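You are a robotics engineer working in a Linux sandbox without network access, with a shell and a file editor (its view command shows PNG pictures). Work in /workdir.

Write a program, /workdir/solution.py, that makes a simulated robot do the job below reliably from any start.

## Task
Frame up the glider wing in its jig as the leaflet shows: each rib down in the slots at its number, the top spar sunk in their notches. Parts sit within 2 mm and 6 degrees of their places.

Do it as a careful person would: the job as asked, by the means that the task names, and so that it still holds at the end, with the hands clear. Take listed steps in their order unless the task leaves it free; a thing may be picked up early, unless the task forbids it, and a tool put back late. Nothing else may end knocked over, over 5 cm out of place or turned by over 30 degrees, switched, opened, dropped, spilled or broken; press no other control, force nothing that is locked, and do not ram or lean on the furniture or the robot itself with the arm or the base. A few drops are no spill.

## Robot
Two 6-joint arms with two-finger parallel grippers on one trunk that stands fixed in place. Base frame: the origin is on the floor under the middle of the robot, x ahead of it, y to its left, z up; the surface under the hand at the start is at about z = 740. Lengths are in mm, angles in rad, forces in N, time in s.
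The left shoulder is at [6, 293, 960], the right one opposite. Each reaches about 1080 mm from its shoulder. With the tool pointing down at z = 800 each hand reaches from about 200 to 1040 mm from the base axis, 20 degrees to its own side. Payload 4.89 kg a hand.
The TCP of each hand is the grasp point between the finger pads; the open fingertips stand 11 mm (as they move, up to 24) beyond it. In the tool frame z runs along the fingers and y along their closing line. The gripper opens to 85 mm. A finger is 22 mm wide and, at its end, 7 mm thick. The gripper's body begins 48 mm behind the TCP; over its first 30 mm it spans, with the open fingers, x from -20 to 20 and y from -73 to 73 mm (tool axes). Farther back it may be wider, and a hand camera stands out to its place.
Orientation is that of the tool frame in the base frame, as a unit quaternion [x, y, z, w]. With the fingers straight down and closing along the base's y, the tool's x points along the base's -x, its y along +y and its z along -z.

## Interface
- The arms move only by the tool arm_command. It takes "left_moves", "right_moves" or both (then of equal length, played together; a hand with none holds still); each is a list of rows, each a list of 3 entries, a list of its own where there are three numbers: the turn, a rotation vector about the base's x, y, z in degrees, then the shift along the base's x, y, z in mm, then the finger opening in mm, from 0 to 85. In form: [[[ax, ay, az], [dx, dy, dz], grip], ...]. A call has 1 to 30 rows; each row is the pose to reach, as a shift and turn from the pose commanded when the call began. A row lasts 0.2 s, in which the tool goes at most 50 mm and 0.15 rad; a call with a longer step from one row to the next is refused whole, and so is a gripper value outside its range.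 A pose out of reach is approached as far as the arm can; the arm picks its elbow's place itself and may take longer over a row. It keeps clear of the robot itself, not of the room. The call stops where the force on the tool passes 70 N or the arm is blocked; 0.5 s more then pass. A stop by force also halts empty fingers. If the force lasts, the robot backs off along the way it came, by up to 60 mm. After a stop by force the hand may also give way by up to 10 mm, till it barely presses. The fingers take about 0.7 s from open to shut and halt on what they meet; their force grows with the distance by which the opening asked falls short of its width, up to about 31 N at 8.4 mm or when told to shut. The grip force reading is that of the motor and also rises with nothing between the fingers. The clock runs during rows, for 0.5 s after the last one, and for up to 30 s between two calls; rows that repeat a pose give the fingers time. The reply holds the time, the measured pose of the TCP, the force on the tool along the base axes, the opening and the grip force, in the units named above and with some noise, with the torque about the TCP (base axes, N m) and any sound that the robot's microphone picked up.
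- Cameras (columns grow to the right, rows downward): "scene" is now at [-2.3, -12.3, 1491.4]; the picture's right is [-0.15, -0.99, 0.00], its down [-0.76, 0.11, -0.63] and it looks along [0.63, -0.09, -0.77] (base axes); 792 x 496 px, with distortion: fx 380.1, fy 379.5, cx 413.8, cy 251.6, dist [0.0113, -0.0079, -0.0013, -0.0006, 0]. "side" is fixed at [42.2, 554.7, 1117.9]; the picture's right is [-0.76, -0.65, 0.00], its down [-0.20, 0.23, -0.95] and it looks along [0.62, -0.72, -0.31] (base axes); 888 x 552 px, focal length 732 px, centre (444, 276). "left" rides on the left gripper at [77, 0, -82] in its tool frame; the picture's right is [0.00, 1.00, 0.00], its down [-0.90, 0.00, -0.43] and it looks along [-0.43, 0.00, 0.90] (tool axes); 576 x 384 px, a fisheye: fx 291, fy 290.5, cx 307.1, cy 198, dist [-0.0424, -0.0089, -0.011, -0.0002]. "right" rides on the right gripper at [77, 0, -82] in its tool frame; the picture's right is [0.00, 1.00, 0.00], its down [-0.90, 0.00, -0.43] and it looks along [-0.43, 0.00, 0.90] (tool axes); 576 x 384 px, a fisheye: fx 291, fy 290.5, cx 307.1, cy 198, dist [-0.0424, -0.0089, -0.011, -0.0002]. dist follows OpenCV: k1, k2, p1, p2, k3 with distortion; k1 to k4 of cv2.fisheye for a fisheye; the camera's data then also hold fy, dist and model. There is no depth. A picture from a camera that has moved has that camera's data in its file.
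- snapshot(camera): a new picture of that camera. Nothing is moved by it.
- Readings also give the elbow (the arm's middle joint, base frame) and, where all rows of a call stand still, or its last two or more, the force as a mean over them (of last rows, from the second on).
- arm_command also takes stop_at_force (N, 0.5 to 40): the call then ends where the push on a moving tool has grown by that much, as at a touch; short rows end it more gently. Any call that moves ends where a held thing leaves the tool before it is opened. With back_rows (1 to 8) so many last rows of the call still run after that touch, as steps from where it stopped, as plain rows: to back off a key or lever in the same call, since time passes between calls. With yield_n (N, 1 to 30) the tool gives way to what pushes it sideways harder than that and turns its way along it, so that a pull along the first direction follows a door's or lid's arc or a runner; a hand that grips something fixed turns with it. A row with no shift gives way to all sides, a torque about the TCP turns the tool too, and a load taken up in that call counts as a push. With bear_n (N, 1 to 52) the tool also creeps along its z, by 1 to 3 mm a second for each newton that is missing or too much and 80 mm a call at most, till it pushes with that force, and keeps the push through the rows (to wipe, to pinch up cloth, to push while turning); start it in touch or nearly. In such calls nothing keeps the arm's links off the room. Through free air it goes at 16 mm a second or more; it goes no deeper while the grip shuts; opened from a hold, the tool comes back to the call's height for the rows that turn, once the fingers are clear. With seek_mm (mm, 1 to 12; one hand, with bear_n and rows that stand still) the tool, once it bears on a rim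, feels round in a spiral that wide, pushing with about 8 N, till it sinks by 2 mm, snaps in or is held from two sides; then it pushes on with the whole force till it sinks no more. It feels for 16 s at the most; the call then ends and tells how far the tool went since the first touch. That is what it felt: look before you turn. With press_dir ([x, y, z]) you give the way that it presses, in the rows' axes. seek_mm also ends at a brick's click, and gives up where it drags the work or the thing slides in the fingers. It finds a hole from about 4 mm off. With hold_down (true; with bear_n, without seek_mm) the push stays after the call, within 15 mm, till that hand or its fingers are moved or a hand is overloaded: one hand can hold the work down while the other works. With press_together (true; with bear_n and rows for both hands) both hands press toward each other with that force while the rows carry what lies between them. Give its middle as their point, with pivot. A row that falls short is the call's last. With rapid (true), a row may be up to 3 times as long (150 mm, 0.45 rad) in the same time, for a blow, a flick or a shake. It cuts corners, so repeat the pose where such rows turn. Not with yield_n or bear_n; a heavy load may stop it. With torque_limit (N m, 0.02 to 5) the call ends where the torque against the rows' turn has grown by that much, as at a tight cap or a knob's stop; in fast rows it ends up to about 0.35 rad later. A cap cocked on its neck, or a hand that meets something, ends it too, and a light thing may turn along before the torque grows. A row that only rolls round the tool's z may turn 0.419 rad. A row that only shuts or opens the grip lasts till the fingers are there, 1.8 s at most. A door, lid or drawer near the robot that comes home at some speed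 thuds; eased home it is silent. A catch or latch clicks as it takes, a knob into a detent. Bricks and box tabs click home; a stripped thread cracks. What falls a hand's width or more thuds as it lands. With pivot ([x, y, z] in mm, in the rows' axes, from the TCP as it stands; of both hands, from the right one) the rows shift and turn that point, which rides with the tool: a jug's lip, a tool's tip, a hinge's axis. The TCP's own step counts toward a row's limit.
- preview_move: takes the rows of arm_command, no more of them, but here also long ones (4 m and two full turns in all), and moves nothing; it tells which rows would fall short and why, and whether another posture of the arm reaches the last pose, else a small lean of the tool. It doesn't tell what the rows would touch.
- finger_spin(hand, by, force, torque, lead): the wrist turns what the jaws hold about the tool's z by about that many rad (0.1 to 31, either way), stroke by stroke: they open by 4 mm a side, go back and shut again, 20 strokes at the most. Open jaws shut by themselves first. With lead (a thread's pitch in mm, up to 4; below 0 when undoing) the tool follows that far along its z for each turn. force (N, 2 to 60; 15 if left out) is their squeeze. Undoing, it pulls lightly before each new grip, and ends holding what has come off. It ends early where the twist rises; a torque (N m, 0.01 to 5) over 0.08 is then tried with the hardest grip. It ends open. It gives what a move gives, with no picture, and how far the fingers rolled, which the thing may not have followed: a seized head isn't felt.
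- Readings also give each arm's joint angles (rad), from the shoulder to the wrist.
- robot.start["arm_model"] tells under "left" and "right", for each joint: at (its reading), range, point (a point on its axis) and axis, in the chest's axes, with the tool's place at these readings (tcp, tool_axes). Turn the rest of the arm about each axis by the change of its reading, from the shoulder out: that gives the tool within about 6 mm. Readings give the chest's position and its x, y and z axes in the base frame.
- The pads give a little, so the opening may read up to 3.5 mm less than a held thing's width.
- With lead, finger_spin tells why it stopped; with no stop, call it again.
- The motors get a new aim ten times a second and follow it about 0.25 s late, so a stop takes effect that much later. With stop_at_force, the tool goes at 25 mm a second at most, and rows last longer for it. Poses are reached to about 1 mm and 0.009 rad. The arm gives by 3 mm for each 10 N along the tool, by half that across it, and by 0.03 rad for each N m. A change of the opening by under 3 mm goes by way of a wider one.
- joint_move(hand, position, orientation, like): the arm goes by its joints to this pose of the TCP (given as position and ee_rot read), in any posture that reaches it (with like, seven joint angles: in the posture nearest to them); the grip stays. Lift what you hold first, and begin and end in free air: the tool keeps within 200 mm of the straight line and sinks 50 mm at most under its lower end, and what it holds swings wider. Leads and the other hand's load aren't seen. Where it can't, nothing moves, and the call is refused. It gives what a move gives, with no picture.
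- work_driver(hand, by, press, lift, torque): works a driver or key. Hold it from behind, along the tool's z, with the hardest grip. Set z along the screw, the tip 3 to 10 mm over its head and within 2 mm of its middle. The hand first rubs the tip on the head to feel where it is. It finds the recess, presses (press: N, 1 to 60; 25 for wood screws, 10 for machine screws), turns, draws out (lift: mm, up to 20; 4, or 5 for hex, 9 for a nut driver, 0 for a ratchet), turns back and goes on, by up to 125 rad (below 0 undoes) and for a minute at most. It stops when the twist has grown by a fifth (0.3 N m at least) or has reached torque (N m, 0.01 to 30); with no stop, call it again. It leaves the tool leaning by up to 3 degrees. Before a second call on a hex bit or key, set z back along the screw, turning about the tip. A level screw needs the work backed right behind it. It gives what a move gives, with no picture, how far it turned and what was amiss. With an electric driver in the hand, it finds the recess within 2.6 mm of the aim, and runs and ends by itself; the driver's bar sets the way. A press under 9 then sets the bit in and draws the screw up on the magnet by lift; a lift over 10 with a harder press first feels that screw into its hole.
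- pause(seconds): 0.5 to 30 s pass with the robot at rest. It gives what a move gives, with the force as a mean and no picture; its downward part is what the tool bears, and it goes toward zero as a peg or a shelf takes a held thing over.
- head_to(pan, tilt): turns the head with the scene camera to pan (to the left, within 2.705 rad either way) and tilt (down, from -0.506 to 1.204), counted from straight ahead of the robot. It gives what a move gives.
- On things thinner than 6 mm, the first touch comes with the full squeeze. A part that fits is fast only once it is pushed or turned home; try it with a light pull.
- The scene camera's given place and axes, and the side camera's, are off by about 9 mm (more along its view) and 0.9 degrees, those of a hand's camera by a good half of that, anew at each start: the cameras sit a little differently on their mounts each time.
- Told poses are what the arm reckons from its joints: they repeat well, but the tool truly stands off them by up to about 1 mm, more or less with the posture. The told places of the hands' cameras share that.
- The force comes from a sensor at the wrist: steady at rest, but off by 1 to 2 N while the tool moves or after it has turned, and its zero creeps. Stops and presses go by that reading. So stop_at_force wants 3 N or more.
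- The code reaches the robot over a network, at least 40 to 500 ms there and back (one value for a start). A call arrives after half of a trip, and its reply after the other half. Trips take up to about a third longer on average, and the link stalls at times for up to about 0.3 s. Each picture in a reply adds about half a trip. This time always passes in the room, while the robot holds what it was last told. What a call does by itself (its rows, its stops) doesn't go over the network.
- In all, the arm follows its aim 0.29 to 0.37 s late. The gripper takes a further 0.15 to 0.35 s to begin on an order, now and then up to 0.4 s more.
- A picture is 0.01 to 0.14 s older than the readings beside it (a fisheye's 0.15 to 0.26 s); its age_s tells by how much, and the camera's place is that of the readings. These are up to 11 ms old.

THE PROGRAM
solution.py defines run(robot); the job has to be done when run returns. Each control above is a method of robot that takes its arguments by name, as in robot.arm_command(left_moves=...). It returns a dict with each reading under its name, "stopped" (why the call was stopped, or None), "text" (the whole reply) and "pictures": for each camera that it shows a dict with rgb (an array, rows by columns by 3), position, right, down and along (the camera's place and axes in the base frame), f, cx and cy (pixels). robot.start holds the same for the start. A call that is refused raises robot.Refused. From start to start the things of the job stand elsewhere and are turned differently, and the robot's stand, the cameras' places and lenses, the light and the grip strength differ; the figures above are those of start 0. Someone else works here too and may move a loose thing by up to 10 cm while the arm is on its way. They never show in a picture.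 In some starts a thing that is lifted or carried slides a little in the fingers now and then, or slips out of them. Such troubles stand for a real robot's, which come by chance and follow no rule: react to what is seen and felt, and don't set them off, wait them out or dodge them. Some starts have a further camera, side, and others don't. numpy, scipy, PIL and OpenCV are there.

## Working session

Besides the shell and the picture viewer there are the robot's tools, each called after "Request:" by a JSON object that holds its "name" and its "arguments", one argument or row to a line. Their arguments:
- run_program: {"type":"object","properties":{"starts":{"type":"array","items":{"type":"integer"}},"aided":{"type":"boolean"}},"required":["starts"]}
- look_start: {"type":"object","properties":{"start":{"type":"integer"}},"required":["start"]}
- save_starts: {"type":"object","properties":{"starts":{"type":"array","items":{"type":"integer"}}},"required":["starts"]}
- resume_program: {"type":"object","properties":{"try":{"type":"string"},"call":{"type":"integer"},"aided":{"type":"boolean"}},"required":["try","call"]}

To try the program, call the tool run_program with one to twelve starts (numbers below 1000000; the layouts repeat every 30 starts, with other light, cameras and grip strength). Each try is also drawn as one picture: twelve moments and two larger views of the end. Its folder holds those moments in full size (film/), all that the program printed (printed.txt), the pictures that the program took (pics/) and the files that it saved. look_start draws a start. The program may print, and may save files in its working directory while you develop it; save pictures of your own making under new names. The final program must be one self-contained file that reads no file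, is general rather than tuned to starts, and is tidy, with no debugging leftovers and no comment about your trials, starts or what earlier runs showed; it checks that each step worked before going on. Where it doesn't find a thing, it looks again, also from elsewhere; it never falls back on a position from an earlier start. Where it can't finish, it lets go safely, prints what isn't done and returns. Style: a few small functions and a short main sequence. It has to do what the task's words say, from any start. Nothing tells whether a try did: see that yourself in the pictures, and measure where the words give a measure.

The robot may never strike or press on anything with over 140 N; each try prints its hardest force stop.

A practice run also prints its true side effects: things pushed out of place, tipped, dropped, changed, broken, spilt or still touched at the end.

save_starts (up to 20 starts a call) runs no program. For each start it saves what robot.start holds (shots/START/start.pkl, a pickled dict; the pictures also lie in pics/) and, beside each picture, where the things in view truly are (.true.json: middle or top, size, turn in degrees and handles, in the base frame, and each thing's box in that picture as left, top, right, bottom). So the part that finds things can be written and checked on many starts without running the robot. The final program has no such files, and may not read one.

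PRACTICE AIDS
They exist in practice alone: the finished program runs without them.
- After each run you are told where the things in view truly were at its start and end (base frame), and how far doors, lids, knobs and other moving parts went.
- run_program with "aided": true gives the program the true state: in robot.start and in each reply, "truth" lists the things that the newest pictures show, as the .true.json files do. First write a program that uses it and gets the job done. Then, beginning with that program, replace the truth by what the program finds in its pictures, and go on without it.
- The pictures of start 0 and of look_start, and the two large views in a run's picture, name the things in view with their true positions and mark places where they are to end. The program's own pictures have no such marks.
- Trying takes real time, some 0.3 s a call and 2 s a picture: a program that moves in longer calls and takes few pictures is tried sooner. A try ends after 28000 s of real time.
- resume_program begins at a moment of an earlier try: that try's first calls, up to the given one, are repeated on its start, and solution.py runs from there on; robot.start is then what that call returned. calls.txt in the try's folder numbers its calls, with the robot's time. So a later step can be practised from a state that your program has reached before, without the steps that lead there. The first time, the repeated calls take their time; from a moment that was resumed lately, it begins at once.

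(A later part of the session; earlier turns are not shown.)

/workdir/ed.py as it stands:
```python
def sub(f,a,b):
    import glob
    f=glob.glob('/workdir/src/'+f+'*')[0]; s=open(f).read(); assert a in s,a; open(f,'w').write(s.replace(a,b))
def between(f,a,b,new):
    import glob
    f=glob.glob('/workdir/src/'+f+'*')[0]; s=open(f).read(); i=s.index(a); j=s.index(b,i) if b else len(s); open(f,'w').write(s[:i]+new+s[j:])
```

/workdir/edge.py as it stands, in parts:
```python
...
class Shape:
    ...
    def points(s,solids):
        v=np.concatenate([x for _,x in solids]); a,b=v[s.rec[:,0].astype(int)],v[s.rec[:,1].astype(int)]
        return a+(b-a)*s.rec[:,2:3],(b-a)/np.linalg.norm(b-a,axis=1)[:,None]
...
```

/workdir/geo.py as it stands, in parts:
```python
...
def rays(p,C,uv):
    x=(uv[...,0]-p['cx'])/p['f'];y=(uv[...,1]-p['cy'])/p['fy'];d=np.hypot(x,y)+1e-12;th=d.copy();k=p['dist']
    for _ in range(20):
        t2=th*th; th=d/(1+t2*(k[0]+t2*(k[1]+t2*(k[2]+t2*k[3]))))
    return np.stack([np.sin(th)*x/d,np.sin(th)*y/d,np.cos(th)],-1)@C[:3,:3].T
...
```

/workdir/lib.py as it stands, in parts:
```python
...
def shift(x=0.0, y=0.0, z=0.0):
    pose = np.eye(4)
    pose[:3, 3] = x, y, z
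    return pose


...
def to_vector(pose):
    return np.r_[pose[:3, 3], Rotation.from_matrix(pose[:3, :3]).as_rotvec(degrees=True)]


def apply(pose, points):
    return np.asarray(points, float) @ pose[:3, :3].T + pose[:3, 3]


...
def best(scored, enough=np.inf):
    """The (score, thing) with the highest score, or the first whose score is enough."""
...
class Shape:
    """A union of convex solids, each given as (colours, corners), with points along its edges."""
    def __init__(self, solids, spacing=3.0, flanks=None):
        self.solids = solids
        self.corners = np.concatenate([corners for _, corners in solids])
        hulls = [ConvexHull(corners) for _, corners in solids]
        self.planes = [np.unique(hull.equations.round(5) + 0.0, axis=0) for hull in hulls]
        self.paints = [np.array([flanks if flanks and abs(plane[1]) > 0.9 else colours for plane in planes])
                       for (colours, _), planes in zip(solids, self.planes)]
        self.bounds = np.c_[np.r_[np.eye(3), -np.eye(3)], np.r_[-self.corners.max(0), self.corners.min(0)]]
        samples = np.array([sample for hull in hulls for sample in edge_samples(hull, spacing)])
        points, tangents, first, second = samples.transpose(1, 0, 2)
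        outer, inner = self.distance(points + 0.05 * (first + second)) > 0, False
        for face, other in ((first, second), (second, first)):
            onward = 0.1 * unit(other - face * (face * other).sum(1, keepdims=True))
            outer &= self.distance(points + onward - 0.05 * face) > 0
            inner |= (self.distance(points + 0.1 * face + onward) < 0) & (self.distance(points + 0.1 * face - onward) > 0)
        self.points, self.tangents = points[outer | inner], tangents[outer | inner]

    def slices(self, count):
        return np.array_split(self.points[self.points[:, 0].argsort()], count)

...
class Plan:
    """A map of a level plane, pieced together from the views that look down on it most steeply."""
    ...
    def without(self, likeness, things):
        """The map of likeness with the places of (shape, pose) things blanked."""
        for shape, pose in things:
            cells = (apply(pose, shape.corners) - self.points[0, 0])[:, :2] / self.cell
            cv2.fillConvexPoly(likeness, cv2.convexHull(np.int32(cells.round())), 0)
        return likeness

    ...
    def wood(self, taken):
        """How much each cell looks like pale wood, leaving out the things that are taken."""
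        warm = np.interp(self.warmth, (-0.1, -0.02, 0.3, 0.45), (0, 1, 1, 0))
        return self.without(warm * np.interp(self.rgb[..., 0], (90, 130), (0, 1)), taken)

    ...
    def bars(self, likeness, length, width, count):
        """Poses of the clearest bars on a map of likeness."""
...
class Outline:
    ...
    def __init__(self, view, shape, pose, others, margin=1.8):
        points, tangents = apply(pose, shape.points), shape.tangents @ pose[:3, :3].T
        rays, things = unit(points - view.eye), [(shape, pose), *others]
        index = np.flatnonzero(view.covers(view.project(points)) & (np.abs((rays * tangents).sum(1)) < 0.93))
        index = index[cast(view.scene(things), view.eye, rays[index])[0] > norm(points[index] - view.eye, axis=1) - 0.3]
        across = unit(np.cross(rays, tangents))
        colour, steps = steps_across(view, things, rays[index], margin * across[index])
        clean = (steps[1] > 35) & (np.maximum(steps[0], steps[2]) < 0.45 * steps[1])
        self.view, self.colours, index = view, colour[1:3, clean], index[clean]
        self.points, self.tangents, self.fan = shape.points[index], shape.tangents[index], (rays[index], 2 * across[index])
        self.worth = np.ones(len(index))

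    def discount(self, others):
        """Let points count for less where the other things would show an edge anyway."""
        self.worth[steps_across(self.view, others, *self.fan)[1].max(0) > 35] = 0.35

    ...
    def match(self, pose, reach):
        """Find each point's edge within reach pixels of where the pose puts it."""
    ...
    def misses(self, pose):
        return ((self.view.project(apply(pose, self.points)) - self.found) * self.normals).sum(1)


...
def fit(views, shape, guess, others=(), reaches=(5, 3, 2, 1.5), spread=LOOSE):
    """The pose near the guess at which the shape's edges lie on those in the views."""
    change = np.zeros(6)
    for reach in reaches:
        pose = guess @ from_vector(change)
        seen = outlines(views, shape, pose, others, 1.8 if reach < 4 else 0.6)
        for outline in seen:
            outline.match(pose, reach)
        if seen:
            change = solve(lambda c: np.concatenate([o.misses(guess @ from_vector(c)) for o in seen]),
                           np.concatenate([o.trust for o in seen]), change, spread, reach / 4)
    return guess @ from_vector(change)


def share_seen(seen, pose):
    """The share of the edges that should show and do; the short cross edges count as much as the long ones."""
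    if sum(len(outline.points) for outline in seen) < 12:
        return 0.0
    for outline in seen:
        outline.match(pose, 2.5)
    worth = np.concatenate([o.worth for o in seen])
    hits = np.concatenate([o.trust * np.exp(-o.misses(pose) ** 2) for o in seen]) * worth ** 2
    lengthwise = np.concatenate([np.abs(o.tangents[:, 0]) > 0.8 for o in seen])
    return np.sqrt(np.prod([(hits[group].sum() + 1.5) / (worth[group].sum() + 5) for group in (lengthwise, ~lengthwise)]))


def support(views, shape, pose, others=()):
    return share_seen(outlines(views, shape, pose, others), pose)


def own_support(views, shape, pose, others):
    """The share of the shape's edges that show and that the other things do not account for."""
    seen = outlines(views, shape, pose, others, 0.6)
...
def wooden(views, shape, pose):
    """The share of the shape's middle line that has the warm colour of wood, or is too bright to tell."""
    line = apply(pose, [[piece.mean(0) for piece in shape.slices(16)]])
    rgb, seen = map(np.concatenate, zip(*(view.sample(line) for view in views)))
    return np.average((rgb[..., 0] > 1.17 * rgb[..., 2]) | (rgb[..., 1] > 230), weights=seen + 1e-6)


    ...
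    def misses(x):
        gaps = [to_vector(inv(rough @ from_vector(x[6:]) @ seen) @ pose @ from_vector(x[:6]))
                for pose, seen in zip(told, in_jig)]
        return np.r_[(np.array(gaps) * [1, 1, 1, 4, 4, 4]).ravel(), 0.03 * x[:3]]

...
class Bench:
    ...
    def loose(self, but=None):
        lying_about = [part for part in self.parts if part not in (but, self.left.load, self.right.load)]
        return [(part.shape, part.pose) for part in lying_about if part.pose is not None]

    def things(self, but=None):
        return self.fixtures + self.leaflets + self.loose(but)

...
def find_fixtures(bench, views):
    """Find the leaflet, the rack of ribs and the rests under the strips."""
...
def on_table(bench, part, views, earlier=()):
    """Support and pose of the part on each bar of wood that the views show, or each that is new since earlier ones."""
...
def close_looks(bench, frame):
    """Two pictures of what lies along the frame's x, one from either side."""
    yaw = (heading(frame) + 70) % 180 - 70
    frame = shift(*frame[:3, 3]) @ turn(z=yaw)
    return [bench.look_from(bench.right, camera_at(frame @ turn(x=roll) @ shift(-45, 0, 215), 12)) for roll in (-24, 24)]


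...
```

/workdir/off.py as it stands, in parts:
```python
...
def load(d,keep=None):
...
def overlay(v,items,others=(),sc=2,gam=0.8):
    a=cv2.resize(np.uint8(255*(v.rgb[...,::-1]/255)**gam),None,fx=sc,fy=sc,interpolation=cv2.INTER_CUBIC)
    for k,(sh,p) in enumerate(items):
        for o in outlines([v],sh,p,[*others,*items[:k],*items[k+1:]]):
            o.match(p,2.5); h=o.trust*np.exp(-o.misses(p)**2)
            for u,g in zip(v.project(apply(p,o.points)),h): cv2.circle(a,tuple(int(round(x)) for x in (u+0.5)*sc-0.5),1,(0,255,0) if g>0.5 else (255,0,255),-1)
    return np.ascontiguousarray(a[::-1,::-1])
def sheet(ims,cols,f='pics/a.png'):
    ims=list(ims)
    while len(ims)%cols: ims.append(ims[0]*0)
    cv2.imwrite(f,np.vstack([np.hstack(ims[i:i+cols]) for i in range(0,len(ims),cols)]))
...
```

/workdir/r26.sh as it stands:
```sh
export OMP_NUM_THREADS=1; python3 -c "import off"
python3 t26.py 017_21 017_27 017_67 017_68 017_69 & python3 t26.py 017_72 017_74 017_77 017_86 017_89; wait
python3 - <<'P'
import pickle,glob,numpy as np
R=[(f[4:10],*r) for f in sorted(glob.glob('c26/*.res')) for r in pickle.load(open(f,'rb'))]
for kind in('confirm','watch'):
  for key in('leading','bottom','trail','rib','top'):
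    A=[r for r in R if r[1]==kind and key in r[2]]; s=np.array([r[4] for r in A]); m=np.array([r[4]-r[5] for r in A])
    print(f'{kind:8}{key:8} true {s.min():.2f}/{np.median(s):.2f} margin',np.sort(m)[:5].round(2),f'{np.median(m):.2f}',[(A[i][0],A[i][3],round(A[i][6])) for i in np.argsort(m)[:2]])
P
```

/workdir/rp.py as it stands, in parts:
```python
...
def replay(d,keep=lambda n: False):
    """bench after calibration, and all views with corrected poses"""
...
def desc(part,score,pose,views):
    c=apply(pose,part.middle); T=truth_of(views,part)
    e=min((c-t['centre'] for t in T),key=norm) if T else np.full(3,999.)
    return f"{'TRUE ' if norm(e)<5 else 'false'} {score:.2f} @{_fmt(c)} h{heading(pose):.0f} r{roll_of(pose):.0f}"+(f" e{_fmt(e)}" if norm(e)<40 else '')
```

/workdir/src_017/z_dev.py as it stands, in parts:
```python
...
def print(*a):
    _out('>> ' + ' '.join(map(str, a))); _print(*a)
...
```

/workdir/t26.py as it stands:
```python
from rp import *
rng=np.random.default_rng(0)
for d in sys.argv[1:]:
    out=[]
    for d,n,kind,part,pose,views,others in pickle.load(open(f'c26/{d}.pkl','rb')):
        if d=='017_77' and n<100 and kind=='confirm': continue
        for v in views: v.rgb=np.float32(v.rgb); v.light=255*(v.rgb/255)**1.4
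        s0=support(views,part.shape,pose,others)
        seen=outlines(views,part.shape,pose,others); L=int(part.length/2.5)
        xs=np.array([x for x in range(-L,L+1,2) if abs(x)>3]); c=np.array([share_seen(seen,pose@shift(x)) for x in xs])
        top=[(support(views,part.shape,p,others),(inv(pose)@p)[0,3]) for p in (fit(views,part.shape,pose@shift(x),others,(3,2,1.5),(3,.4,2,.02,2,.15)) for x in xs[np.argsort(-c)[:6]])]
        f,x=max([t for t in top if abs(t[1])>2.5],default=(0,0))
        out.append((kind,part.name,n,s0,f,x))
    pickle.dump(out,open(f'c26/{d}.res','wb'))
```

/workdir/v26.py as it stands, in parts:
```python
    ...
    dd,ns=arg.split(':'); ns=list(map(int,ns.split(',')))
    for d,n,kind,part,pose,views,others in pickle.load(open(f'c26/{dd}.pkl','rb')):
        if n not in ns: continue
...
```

View /workdir/pics/a.png

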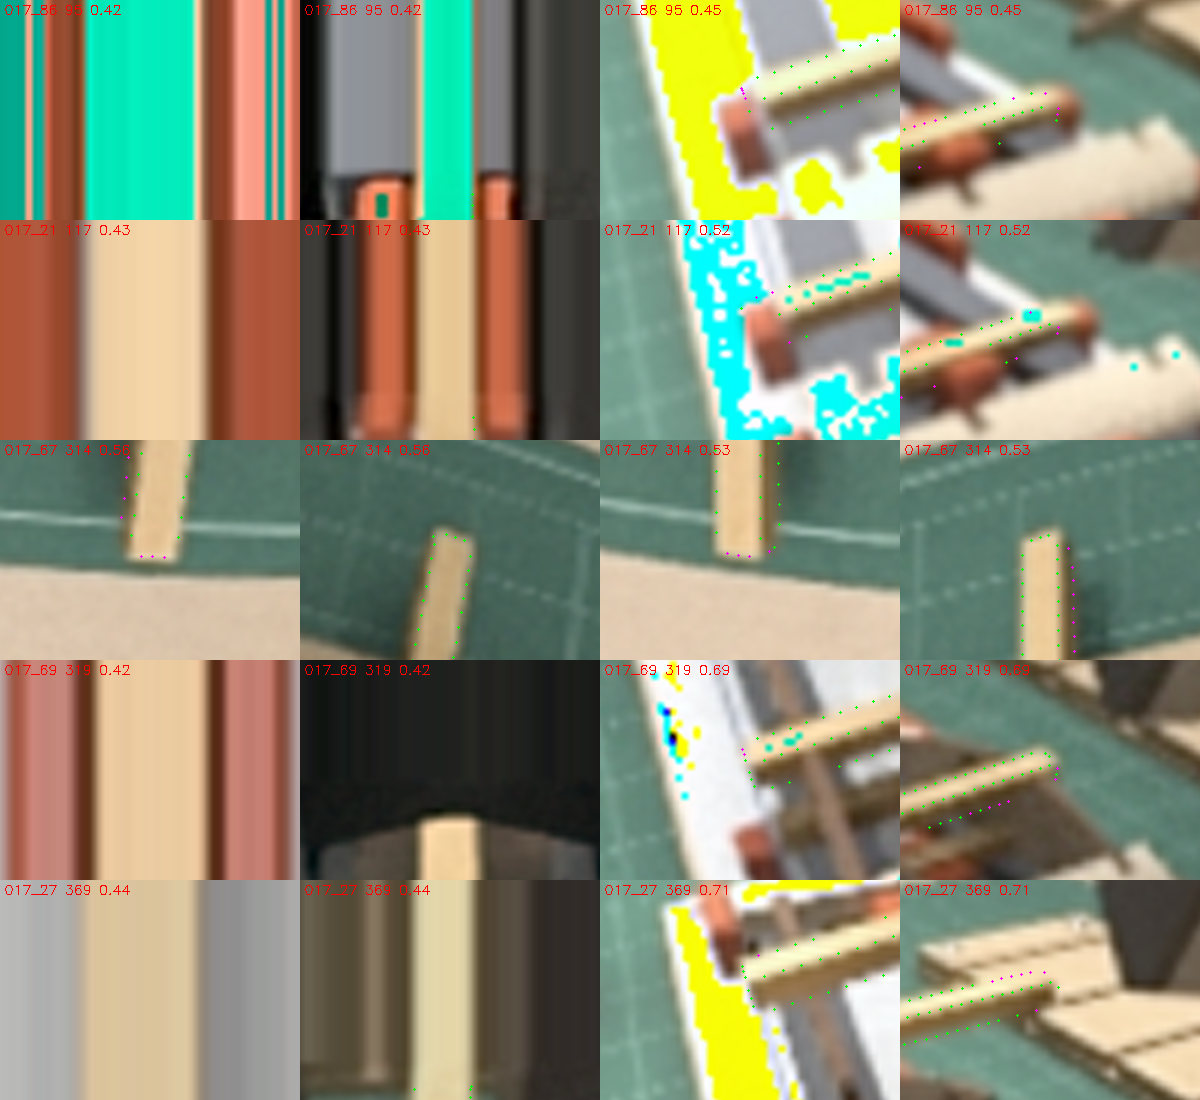

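```bash
cd /workdir && sed -i 's|np.uint8(255\*(v.rgb\[...,::-1\]/255)\*\*gam)|np.uint8(255*(v.rgb[...,::-1].clip(0,255)/255)**gam)|' off.py && python3 - <<'E'
from ed import *
between('c_zfit','def share_seen','def support','''def share_seen(seen, pose):
    """The share of the edges that should show and do.

    The short cross edges count as much as the long ones, and these have to run up to both ends.
    """
    if sum(len(outline.points) for outline in seen) < 12:
        return 0.0
    for outline in seen:
        outline.match(pose, 2.5)
    worth, end = np.concatenate([o.worth for o in seen]), np.concatenate([o.end for o in seen])
    hits = np.concatenate([o.trust * np.exp(-o.misses(pose) ** 2) for o in seen]) * worth ** 2
    lengthwise = np.concatenate([np.abs(o.tangents[:, 0]) > 0.8 for o in seen])
    long, cross, *ends = ((hits[group].sum() + 1.5) / (worth[group].sum() + doubt) for group, doubt in (
        (lengthwise, 5), (~lengthwise, 5), (lengthwise & (end < 0), 3), (lengthwise & (end > 0), 3)))
    return np.sqrt(long * cross) * np.interp(min(ends), (0.1, 0.45), (0.7, 1))


''')
sub('c_zfit','''        self.worth = np.ones(len(index))
''','''        self.worth = np.ones(len(index))
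        self.end = np.digitize(self.points[:, 0], np.sort(shape.corners[:, 0])[[0, -1]] + (15, -15)) - 1
''')
E
sed -i "s/        if d=='017_77' and n<100 and kind=='confirm': continue/        if d=='017_77' and n<100 and kind=='confirm' or (d,n) in(('017_21',117),('017_86',95)): continue/" t26.py; sh r26.sh
```

```text
confirm leading  true 0.53/0.71 margin [0.03 0.07 0.08 0.1  0.1 ] 0.10 [('017_86', 45, -50), ('017_72', 45, -50)]
confirm bottom   true 0.63/0.73 margin [0.16 0.24 0.24 0.24 0.25] 0.25 [('017_68', 78, 4), ('017_72', 70, -11)]
confirm trail    true 0.72/0.80 margin [0.02 0.03 0.05 0.05 0.06] 0.06 [('017_69', 101, -51), ('017_72', 95, -51)]
confirm rib      true 0.66/0.73 margin [0.27 0.28 0.32 0.33 0.34] 0.40 [('017_67', 254, 3), ('017_74', 339, 3)]
confirm top      true 0.56/0.75 margin [0.03 0.21 0.23 0.23 0.28] 0.28 [('017_67', 314, -3), ('017_86', 320, 10)]
watch   leading  true 0.61/0.67 margin [0.07 0.08 0.1  0.1  0.12] 0.13 [('017_86', 55, 50), ('017_67', 55, 50)]
watch   bottom   true 0.51/0.69 margin [-0.12 -0.06 -0.06 -0.04 -0.02] 0.08 [('017_67', 89, -7), ('017_69', 92, -7)]
watch   trail    true 0.66/0.71 margin [0.04 0.04 0.06 0.07 0.08] 0.15 [('017_21', 136, 51), ('017_72', 105, 51)]
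watch   rib      true 0.57/0.65 margin [0.17 0.21 0.21 0.22 0.23] 0.27 [('017_89', 186, -10), ('017_89', 315, -8)]
watch   top      true 0.57/0.69 margin [0.01 0.07 0.07 0.08 0.09] 0.14 [('017_69', 319, 3), ('017_86', 336, 3)]
```

```bash
cd /workdir && python3 - <<'E'
from ed import *
between('c_zfit','def share_seen','def support','''def share_seen(seen, pose):
    """The share of the edges that should show and do.

    The short cross edges count as much as the long ones, which have to run up to both ends and stop there.
    """
    if sum(len(outline.points) for outline in seen) < 12:
        return 0.0
    for outline in seen:
        outline.match(pose, 2.5)
    worth, end = np.concatenate([o.worth for o in seen]), np.concatenate([o.end for o in seen])
    hits = np.concatenate([o.trust * np.exp(-o.misses(pose) ** 2) for o in seen]) * worth * np.abs(worth)
    lengthwise = np.concatenate([np.abs(o.tangents[:, 0]) > 0.8 for o in seen])
    groups = (lengthwise & (worth > 0), 5), (~lengthwise, 5), (end < 0, 3), (end > 0, 3)
    long, cross, *ends = ((hits[group].sum() + 1.5) / (worth[group].clip(0).sum() + doubt) for group, doubt in groups)
    return np.sqrt(long * cross) * np.interp(min(ends), (0.1, 0.4), (0.7, 1))


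''')
between('c_zfit','        self.view, self.colours, index =','    def discount','''        self.view, colours, index = view, colour[1:3, clean], index[clean]
        rows = np.r_[np.arange(len(index)), np.flatnonzero(shape.ends[index])]
        self.worth = np.where(np.arange(len(rows)) < len(index), 1.0, -1.0)  # -1: beyond an end, where no edge belongs
        self.colours, index = colours[:, rows], index[rows]
        self.tangents, self.end, self.fan = shape.tangents[index], shape.ends[index], (rays[index], 2 * across[index])
        self.points = shape.points[index] + np.outer(self.end * (self.worth < 0), (17, 0, 0))

''')
sub('c_zfit',"max(0) > 35] = 0.35","max(0) > 35] *= 0.35")
sub('c_zfit',"np.concatenate([o.trust for o in seen])","np.concatenate([o.trust * (o.worth > 0) for o in seen])")
sub('b_model',"""tangents[outer | inner]
""","""tangents[outer | inner]
        stretch = np.digitize(self.points[:, 0], np.sort(self.corners[:, 0])[[0, -1]] + (15, -15))
        self.ends = (stretch - 1) * (np.abs(self.tangents[:, 0]) > 0.8)  # -1 or 1 on the long edges near either end
""")
E
sh r26.sh
```

```text
confirm leading  true 0.53/0.71 margin [0.03 0.07 0.08 0.1  0.1 ] 0.10 [('017_86', 45, -50), ('017_72', 45, -50)]
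confirm bottom   true 0.63/0.73 margin [0.16 0.24 0.24 0.24 0.25] 0.25 [('017_68', 78, 4), ('017_72', 70, -11)]
confirm trail    true 0.72/0.80 margin [0.02 0.03 0.05 0.05 0.06] 0.06 [('017_69', 101, -51), ('017_72', 95, -51)]
confirm rib      true 0.66/0.73 margin [0.27 0.28 0.32 0.33 0.34] 0.40 [('017_67', 254, 3), ('017_74', 339, 3)]
confirm top      true 0.56/0.75 margin [0.03 0.21 0.23 0.23 0.28] 0.28 [('017_67', 314, -3), ('017_86', 320, 10)]
watch   leading  true 0.61/0.67 margin [0.07 0.08 0.1  0.1  0.12] 0.13 [('017_86', 55, 50), ('017_67', 55, 50)]
watch   bottom   true 0.51/0.69 margin [-0.12 -0.06 -0.06 -0.04 -0.02] 0.08 [('017_67', 89, -7), ('017_69', 92, -7)]
watch   trail    true 0.66/0.71 margin [0.04 0.04 0.06 0.07 0.08] 0.15 [('017_21', 136, 51), ('017_72', 105, 51)]
watch   rib      true 0.57/0.65 margin [0.17 0.21 0.21 0.22 0.23] 0.27 [('017_89', 186, -10), ('017_89', 315, -8)]
watch   top      true 0.57/0.69 margin [0.01 0.07 0.07 0.08 0.09] 0.14 [('017_69', 319, 3), ('017_86', 336, 3)]Traceback (most recent call last):
Traceback (most recent call last):
  File "/workdir/t26.py", line 8, in <module>
    s0=support(views,part.shape,pose,others)
  File "/workdir/lib.py", line 577, in support
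    return share_seen(outlines(views, shape, pose, others), pose)
                      ~~~~~~~~^^^^^^^^^^^^^^^^^^^^^^^^^^^^
  File "/workdir/lib.py", line 524, in outlines
    made = [Outline(view, shape, pose, others, margin) for view in views]
            ~~~~~~~^^^^^^^^^^^^^^^^^^^^^^^^^^^^^^^^^^^
  File "/workdir/lib.py", line 478, in __init__
    rows = np.r_[np.arange(len(index)), np.flatnonzero(shape.ends[index])]
                                                       ^^^^^^^^^^
AttributeError: 'Shape' object has no attribute 'ends'
  File "/workdir/t26.py", line 8, in <module>
    s0=support(views,part.shape,pose,others)
  File "/workdir/lib.py", line 577, in support
    return share_seen(outlines(views, shape, pose, others), pose)
                      ~~~~~~~~^^^^^^^^^^^^^^^^^^^^^^^^^^^^
  File "/workdir/lib.py", line 524, in outlines
    made = [Outline(view, shape, pose, others, margin) for view in views]
            ~~~~~~~^^^^^^^^^^^^^^^^^^^^^^^^^^^^^^^^^^^
  File "/workdir/lib.py", line 478, in __init__
    rows = np.r_[np.arange(len(index)), np.flatnonzero(shape.ends[index])]
                                                       ^^^^^^^^^^
AttributeError: 'Shape' object has no attribute 'ends'
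```

```bash
cd /workdir && cat >> off.py <<'E'
def _ss(s,d):
    s.__dict__.update(d); s.ends=(np.digitize(s.points[:, 0], np.sort(s.corners[:, 0])[[0, -1]] + (15, -15))-1)*(np.abs(s.tangents[:, 0]) > 0.8)
Shape.__setstate__=_ss
E
sh r26.sh; grep -h -e '^8[0-9] watch' runs/017_start67/notes.txt | cut -c1-150;  grep -h -e '^9[0-9] watch' runs/017_start69/notes.txt | cut -c1-150
```

```text
confirm leading  true 0.48/0.71 margin [0.04 0.14 0.14 0.15 0.2 ] 0.20 [('017_86', 45, -50), ('017_68', 45, 50)]
confirm bottom   true 0.63/0.73 margin [0.16 0.29 0.3  0.3  0.3 ] 0.31 [('017_68', 78, 4), ('017_27', 123, 4)]
confirm trail    true 0.72/0.80 margin [0.03 0.05 0.06 0.06 0.07] 0.10 [('017_72', 95, -51), ('017_74', 180, -51)]
confirm rib      true 0.66/0.73 margin [0.27 0.28 0.31 0.33 0.33] 0.40 [('017_67', 254, 3), ('017_74', 339, 3)]
confirm top      true 0.56/0.75 margin [0.03 0.24 0.25 0.3  0.35] 0.35 [('017_67', 314, -3), ('017_86', 320, -3)]
watch   leading  true 0.49/0.63 margin [0.05 0.1  0.11 0.11 0.13] 0.18 [('017_67', 61, 50), ('017_67', 55, 50)]
watch   bottom   true 0.51/0.69 margin [-0.06 -0.05 -0.04 -0.03 -0.  ] 0.13 [('017_77', 167, 5), ('017_69', 92, 5)]
watch   trail    true 0.66/0.71 margin [0.04 0.04 0.05 0.08 0.13] 0.22 [('017_89', 153, 51), ('017_72', 105, 51)]
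watch   rib      true 0.57/0.65 margin [0.22 0.22 0.24 0.26 0.26] 0.29 [('017_21', 181, -8), ('017_89', 186, -10)]
watch   top      true 0.57/0.68 margin [0.01 0.07 0.12 0.13 0.13] 0.18 [('017_69', 319, 3), ('017_86', 336, 3)]
80 watch 0.72 home [-0.1 -0.4 26.5 -0.1 -0.3 0.0] slid [-0.1 0.3 -0.0 0.0 -0.2 -0.0]
83 watch 0.70 home [-0.4 -0.2 7.7 0.1 0.2 -0.5] slid [-0.0 0.0 0.1 0.0 0.0 -0.0]
86 watch 0.73 home [-0.4 -0.0 7.8 0.0 0.2 -0.0] slid [-0.0 0.0 0.1 0.0 -0.0 -0.0]
89 watch 0.52 home [0.2 0.2 0.2 0.1 -0.0 -0.0] slid [0.0 -0.0 -0.1 0.0 -0.2 -0.0]
92 watch 0.58 home [0.3 -0.2 -0.1 0.4 -0.1 0.1] slid [-0.0 0.0 -0.1 0.0 -0.0 -0.1]
```

```bash
cd /workdir && export OMP_NUM_THREADS=1 && cat > w26.py <<'E'
from rp import *
ims=[]
for arg in sys.argv[1:]:
    dd,nn,x=arg.split(':')
    for d,n,kind,part,pose,views,others in pickle.load(open(f'c26/{dd}.pkl','rb')):
        if n!=int(nn): continue
        for v in views: v.rgb=np.float32(v.rgb); v.light=255*(v.rgb/255)**1.4
        p=fit(views,part.shape,pose@shift(float(x)),others,(3,2,1.5),(3,.4,2,.02,2,.15))
        for v in views:
            a=overlay(v,[(part.shape,p)],others,sc=1.4); cv2.putText(a,f'{arg} {support([v],part.shape,p,others):.2f}',(4,14),0,0.45,(0,0,255),1); ims.append(a)
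sheet(ims,2)
E
python3 w26.py 017_72:95:-51 017_89:153:51 017_67:61:0
```

```text
(no output)
```

View /workdir/pics/a.png

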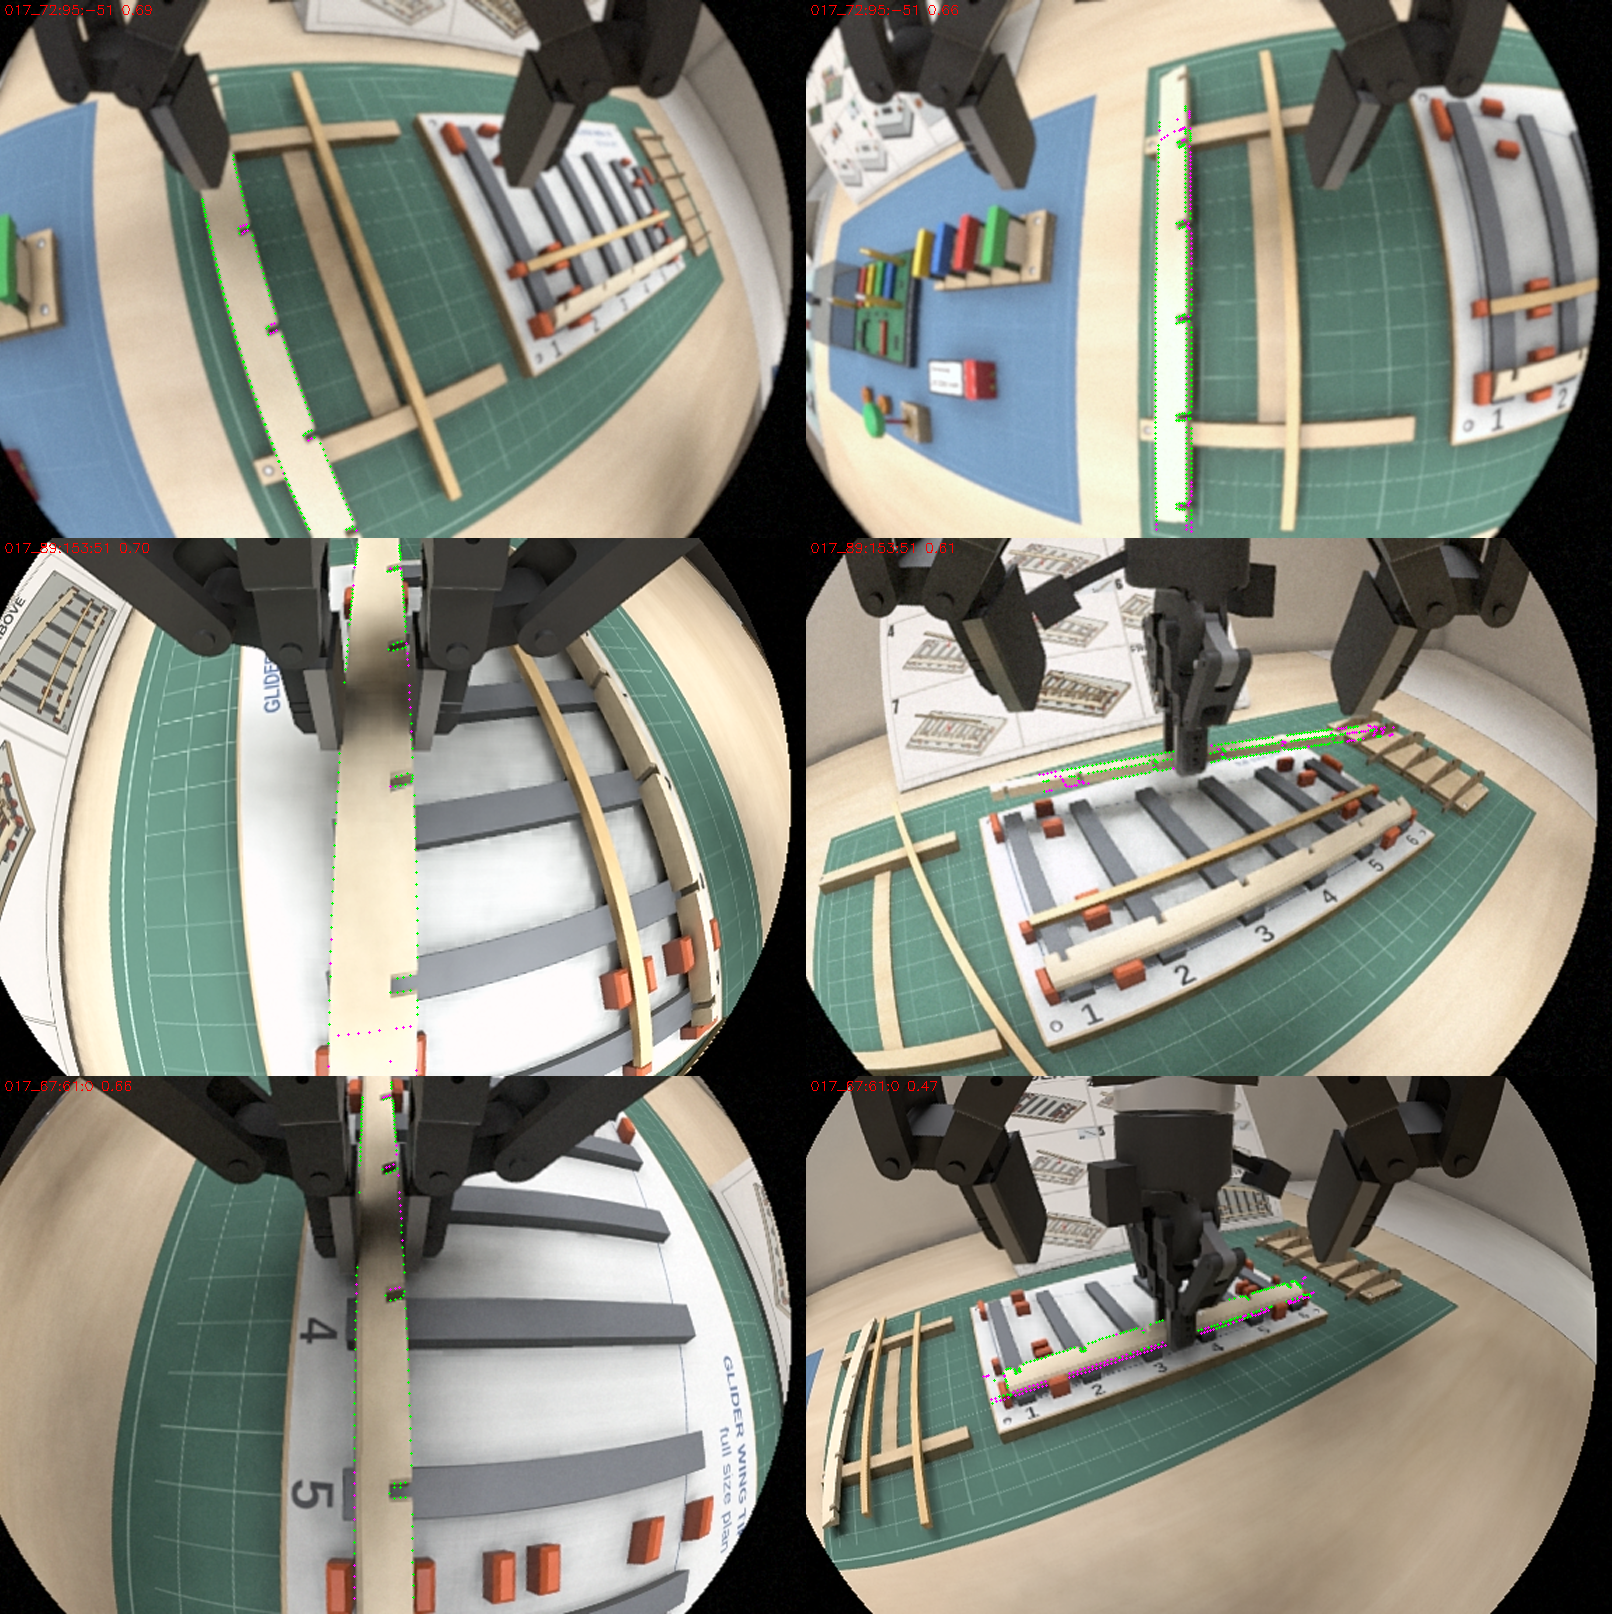

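```bash
cd /workdir && python3 - <<'E'
from ed import *
sub('c_zfit',"np.interp(min(ends), (0.1, 0.4), (0.7, 1))","np.interp(min(ends) / long, (0.15, 0.55), (0.7, 1))")
sub('c_zfit','''    return np.average((rgb[..., 0] > 1.17 * rgb[..., 2]) | (rgb[..., 1] > 230), weights=seen + 1e-6)''',
'''    needed = np.interp(rgb[..., 1], (150, 190, 225), (1.17, 1.06, 0.8))
    return np.average(rgb[..., 0] > needed * rgb[..., 2], weights=seen + 1e-6)''')
sub('e_bench','shift(-45, 0, 215)','shift(-60, 0, 215)')
E
sh r26.sh; cat t22.py cs.py; ls cases | wc -l
```

```text
confirm leading  true 0.51/0.71 margin [0.03 0.13 0.15 0.15 0.19] 0.19 [('017_86', 45, -50), ('017_72', 45, -50)]
confirm bottom   true 0.63/0.73 margin [0.16 0.29 0.3  0.31 0.31] 0.31 [('017_68', 78, 4), ('017_27', 123, 4)]
confirm trail    true 0.72/0.80 margin [0.04 0.07 0.08 0.08 0.11] 0.14 [('017_72', 95, -51), ('017_67', 98, -51)]
confirm rib      true 0.66/0.73 margin [0.27 0.28 0.3  0.31 0.32] 0.40 [('017_67', 254, 3), ('017_74', 339, 3)]
confirm top      true 0.56/0.75 margin [0.03 0.24 0.25 0.3  0.35] 0.35 [('017_67', 314, -3), ('017_86', 320, -3)]
watch   leading  true 0.51/0.65 margin [0.04 0.09 0.1  0.11 0.13] 0.18 [('017_67', 61, 50), ('017_89', 106, 100)]
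watch   bottom   true 0.51/0.69 margin [-0.06 -0.05 -0.04 -0.03 -0.  ] 0.13 [('017_77', 167, 5), ('017_69', 92, 5)]
watch   trail    true 0.64/0.71 margin [0.01 0.01 0.06 0.1  0.12] 0.22 [('017_72', 105, 51), ('017_89', 153, 51)]
watch   rib      true 0.57/0.65 margin [0.16 0.19 0.22 0.22 0.24] 0.27 [('017_89', 186, -10), ('017_72', 150, -11)]
watch   top      true 0.57/0.68 margin [0.01 0.07 0.12 0.12 0.13] 0.19 [('017_69', 319, 3), ('017_86', 336, 3)]
from cs import *
for f in cases():
    b,part,views,c=case(f); t=time.time()
    b.leaflets=[(LEAFLET,fit(views, LEAFLET, p, b.fixtures, (5, 3, 2), (3, 5, 0.1, 0.02, 0.2, 1))) for _,p in b.leaflets]
    A=list(on_table(b,part,views,b.first_views)); B=list(on_table(b,part,views))
    print(f[10:-4],part.name,'t',c['truth']['tilt'],'|',*[d2(part,*x,c) for x in A],'|',*[d2(part,*x,c) for x in B],round(time.time()-t),flush=True)
from rp import *
def unpack(d,g=1):
    v=View.__new__(View); v.rgb=np.float32(d['rgb']*g); v.light=255*(v.rgb/255)**1.4; v.focal,v.centre,v.dist,v.told,v.pose=[d[k] for k in('focal','centre','dist','told','pose')]
    v.fisheye=True; v.hand=gripper_shape(round(d['width'])),d['hand']; return v
ST=pickle.load(open('shots/0/start.pkl','rb'))
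def case(f):
    c=pickle.load(open(f,'rb')); b=Bench(type('R',(),{'start':ST})); b.jig=c['jig']; b.fixtures=list(zip((JIG,RACK,RESTS),c['fx'])); b.leaflets=[(LEAFLET,p) for p in c['fx'][3:]]
    b.first_views=[unpack(v) for v in c['first']]
    for p,(k,pose) in zip(b.parts,c['first_parts']): p.pose=p.first_pose=pose
    b.first_places=b.loose()
    for p,(k,pose) in zip(b.parts,c['parts']): p.pose=pose
    part=[p for p in b.parts if p.name==c['name']][0]; part.pose=None
    return b,part,[unpack(v) for v in c['now']],c
def d2(part,s,pose,c):
    m=apply(pose,part.middle); e=m-c['truth']['centre']
    return f"{'T' if norm(e)<5 else 'n' if norm(e)<45 else 'f'}{s:.2f}"+(f"(r{roll_of(pose):.0f})" if norm(e)<5 else f"@{m[0]:.0f},{m[1]:.0f}")
def cases(): return [f for f in sorted(glob.glob('cases/*.pkl')) if len(sys.argv)<2 or any(a in f for a in sys.argv[1:])]
22
```

```bash
cd /workdir && export OMP_NUM_THREADS=1 && python3 -c "import off"; (python3 t22.py > o0 2>&1 &) ; cat > t27.py <<'E'
from rp import *
b,V,log=replay(sys.argv[1]); views=b.first_views; find_fixtures(b,views)
print([to_vector(p).round() for _,p in b.things()])
le,bo,te,*_,top=b.parts
for part in (bo,top,te,le):
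    R=list(on_table(b,part,views)); print(part.name,*[desc(part,*r,views) for r in R],sep=' | ')
    s,p=best(R,0.65)
    if part is not le: part.pose=p if s>0.35 else None
plan=Plan(views, apply(b.table, (0, 0, 16)), 360, 480, 1.5); L=plan.without(plan.wood(b.loose(le)),b.leaflets)
im=np.hstack([np.uint8(plan.rgb[...,::-1].clip(0,255)),np.uint8(255*np.dstack([L]*3))]); im=np.ascontiguousarray(im)
for bar in plan.bars(L,270,13,4):
    e=(apply(bar,[(-135,0,0),(135,0,0)])-plan.points[0,0])[:,:2]/1.5+(480,0); cv2.line(im,*map(tuple,e.astype(int)),(0,0,255),1)
cv2.imwrite('pics/a.png',cv2.resize(im,None,fx=1.5,fy=1.5))
E
python3 t27.py 017_77
```

```text
[array([643., -90., 762.,   0.,   0.,   0.]), array([ 675., -352.,  752.,    0.,    0.,    0.]), array([675., 155., 754.,  -0.,  -0.,  -0.]), array([866., -44., 742.,   0.,  -0.,   1.])]
bottom spar | TRUE  0.64 @[676.3 92.3 757.5] h2 r0 e[-0.7 0.3 2.5] | false 0.35 @[865.4 -119.4 745.3] h91 r-0 | false 0.27 @[864.3 28.8 745.3] h90 r-0 | TRUE  0.56 @[693.3 123.1 757.4] h1 r0 e[-1.7 0.1 2.4]
top spar | false 0.35 @[865.4 -119.4 745.3] h91 r-0 | false 0.27 @[864.3 28.8 745.3] h90 r-0 | TRUE  0.56 @[693.3 123.1 757.4] h1 r0 e[-1.7 0.1 2.4] | false 0.10 @[645.0 -448.9 741.8] h-0 r45
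trailing edge | false 0.20 @[846.9 -173.9 751.2] h-90 r165 | TRUE  0.76 @[674.7 205.8 758.2] h0 r1 e[-1.3 -0.2 2.2] | false 0.26 @[841.5 -23.0 756.3] h91 r-0 | false 0.16 @[632.8 -454.7 743.1] h-0 r-0
leading edge | false 0.29 @[864.9 -111.1 752.3] h-90 r-45 | false 0.37 @[865.7 22.5 749.7] h-89 r-45 | false 0.16 @[843.4 -178.0 761.1] h-87 r50 | false 0.28 @[847.9 24.1 751.9] h91 r-140
```

View /workdir/pics/a.png

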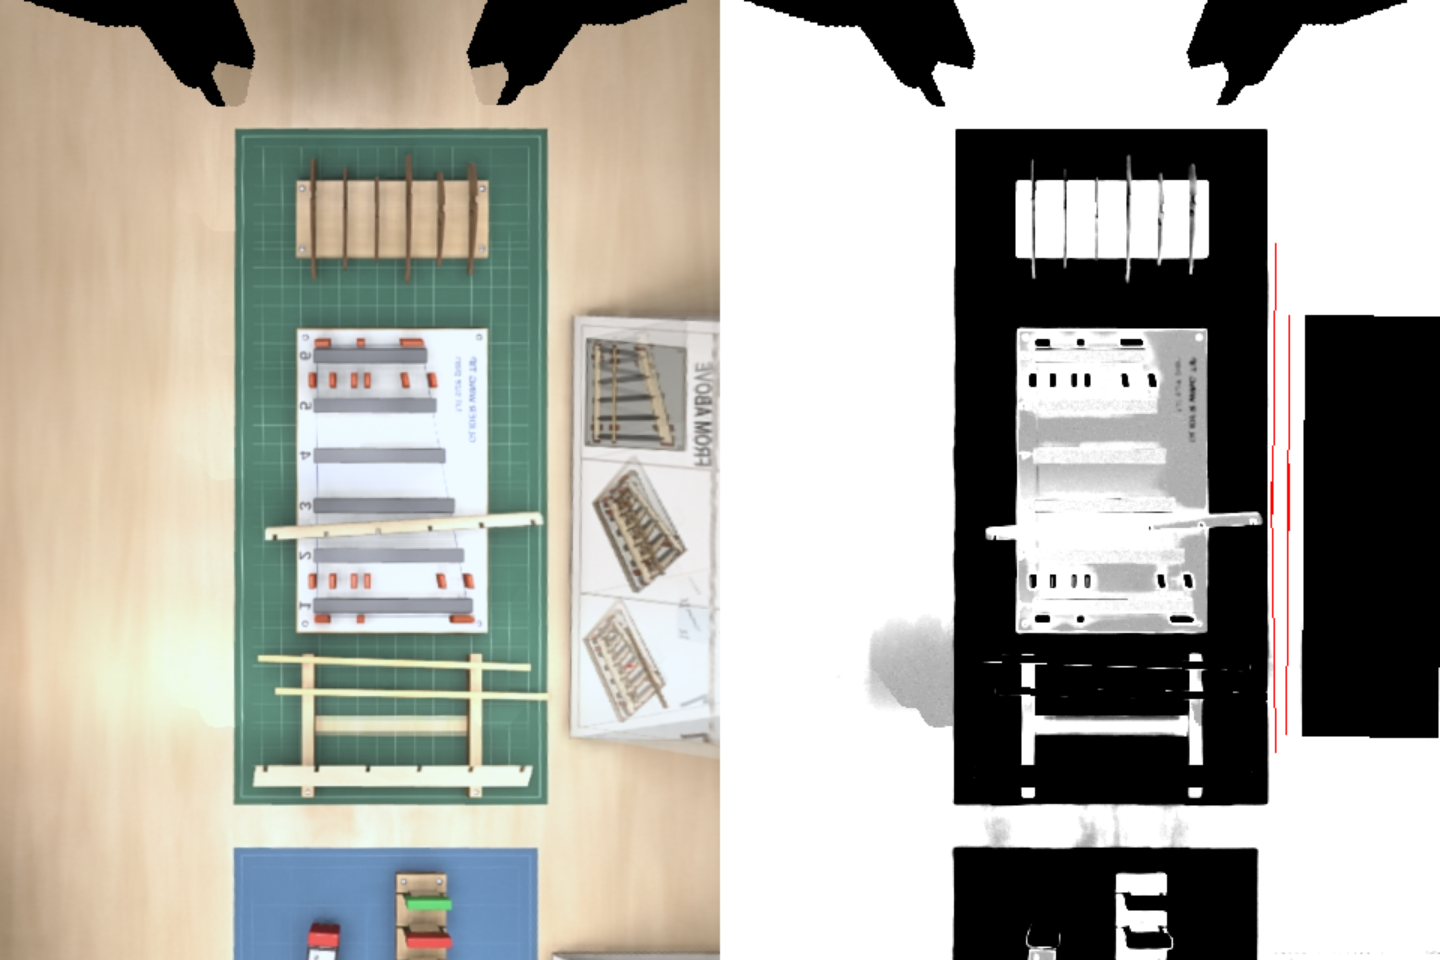

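```bash
cd /workdir && export OMP_NUM_THREADS=1 && ls runs | tr '\n' ' '; cat > mk28.py <<'E'
from rp import *
os.makedirs('c28',exist_ok=True)
for f in sorted(glob.glob('runs/01[1-7]_start*/notes.txt')):
    d=f[5:-10].replace('start','')
    try:
        b,V,log=replay(d); views=b.first_views; find_fixtures(b,views)
    except Exception as e: print(d,e); continue
    T={}
    for v in views:
        for t in v.truth:
            if 'spar' in t['name'] or 'edge' in t['name']: T[tuple(t['centre'])]=t
    for v in views: v.rgb=np.float16(v.rgb); v.light=None
    pickle.dump((b,list(T.values())),open(f'c28/{d}.pkl','wb')); print(d,len(T),len(b.fixtures),len(b.leaflets),end='; ')
E
python3 mk28.py; cat o0
```

```text
003_start4 004_start3 005_start4 006_start4 007_start30 007_start32 007_start37 007_start38 007_start42 007_start43 007_start44 007_start51 007_start52 007_start56 007_start57 007_start59 008_start4 009_start4 010_start0 010_start4 010_start7 010_start8 011_start4 012_start21 012_start22 012_start27 012_start8 013_start60 013_start61 013_start62 013_start65 013_start66 013_start72 013_start73 013_start74 013_start77 013_start82 013_start86 013_start89 014_start61 014_start63 014_start64 014_start66 014_start69 014_start70 014_start74 014_start89 016_start69 017_start21 017_start27 017_start67 017_start68 017_start69 017_start72 017_start74 017_start77 017_start86 017_start89 011_4 not enough values to unpack (expected 2, got 0)
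86_267 rib 6 t 90 | T0.68(r-87) f0.12@606,-18 n0.12@619,-300 f0.14@541,168 | f0.31@546,180 f0.28@702,180 f0.28@536,-348 f0.27@711,-349 19
61_103 bottom spar t 33 | T0.82(r45) f0.11@644,-28 f0.25@662,-248 f0.01@563,-171 | T0.82(r45) f-0.19@587,-89 f-0.15@715,7 f0.26@676,93 12
61_237 rib 2 t 90 | T0.84(r93) f0.18@597,-337 n0.22@616,-379 f0.24@593,111 | T0.84(r93) f0.30@655,-283 f0.23@705,0 f0.27@756,111 23Traceback (most recent call last):
  File "/workdir/mk28.py", line 13, in <module>
    pickle.dump((b,list(T.values())),open(f'c28/{d}.pkl','wb')); print(d,len(T),len(b.fixtures),len(b.leaflets),end='; ')
    ~~~~~~~~~~~^^^^^^^^^^^^^^^^^^^^^^^^^^^^^^^^^^^^^^^^^^^^^^^^
_pickle.PicklingError: Can't pickle <class 'rp.R'>: attribute lookup R on rp failed
```

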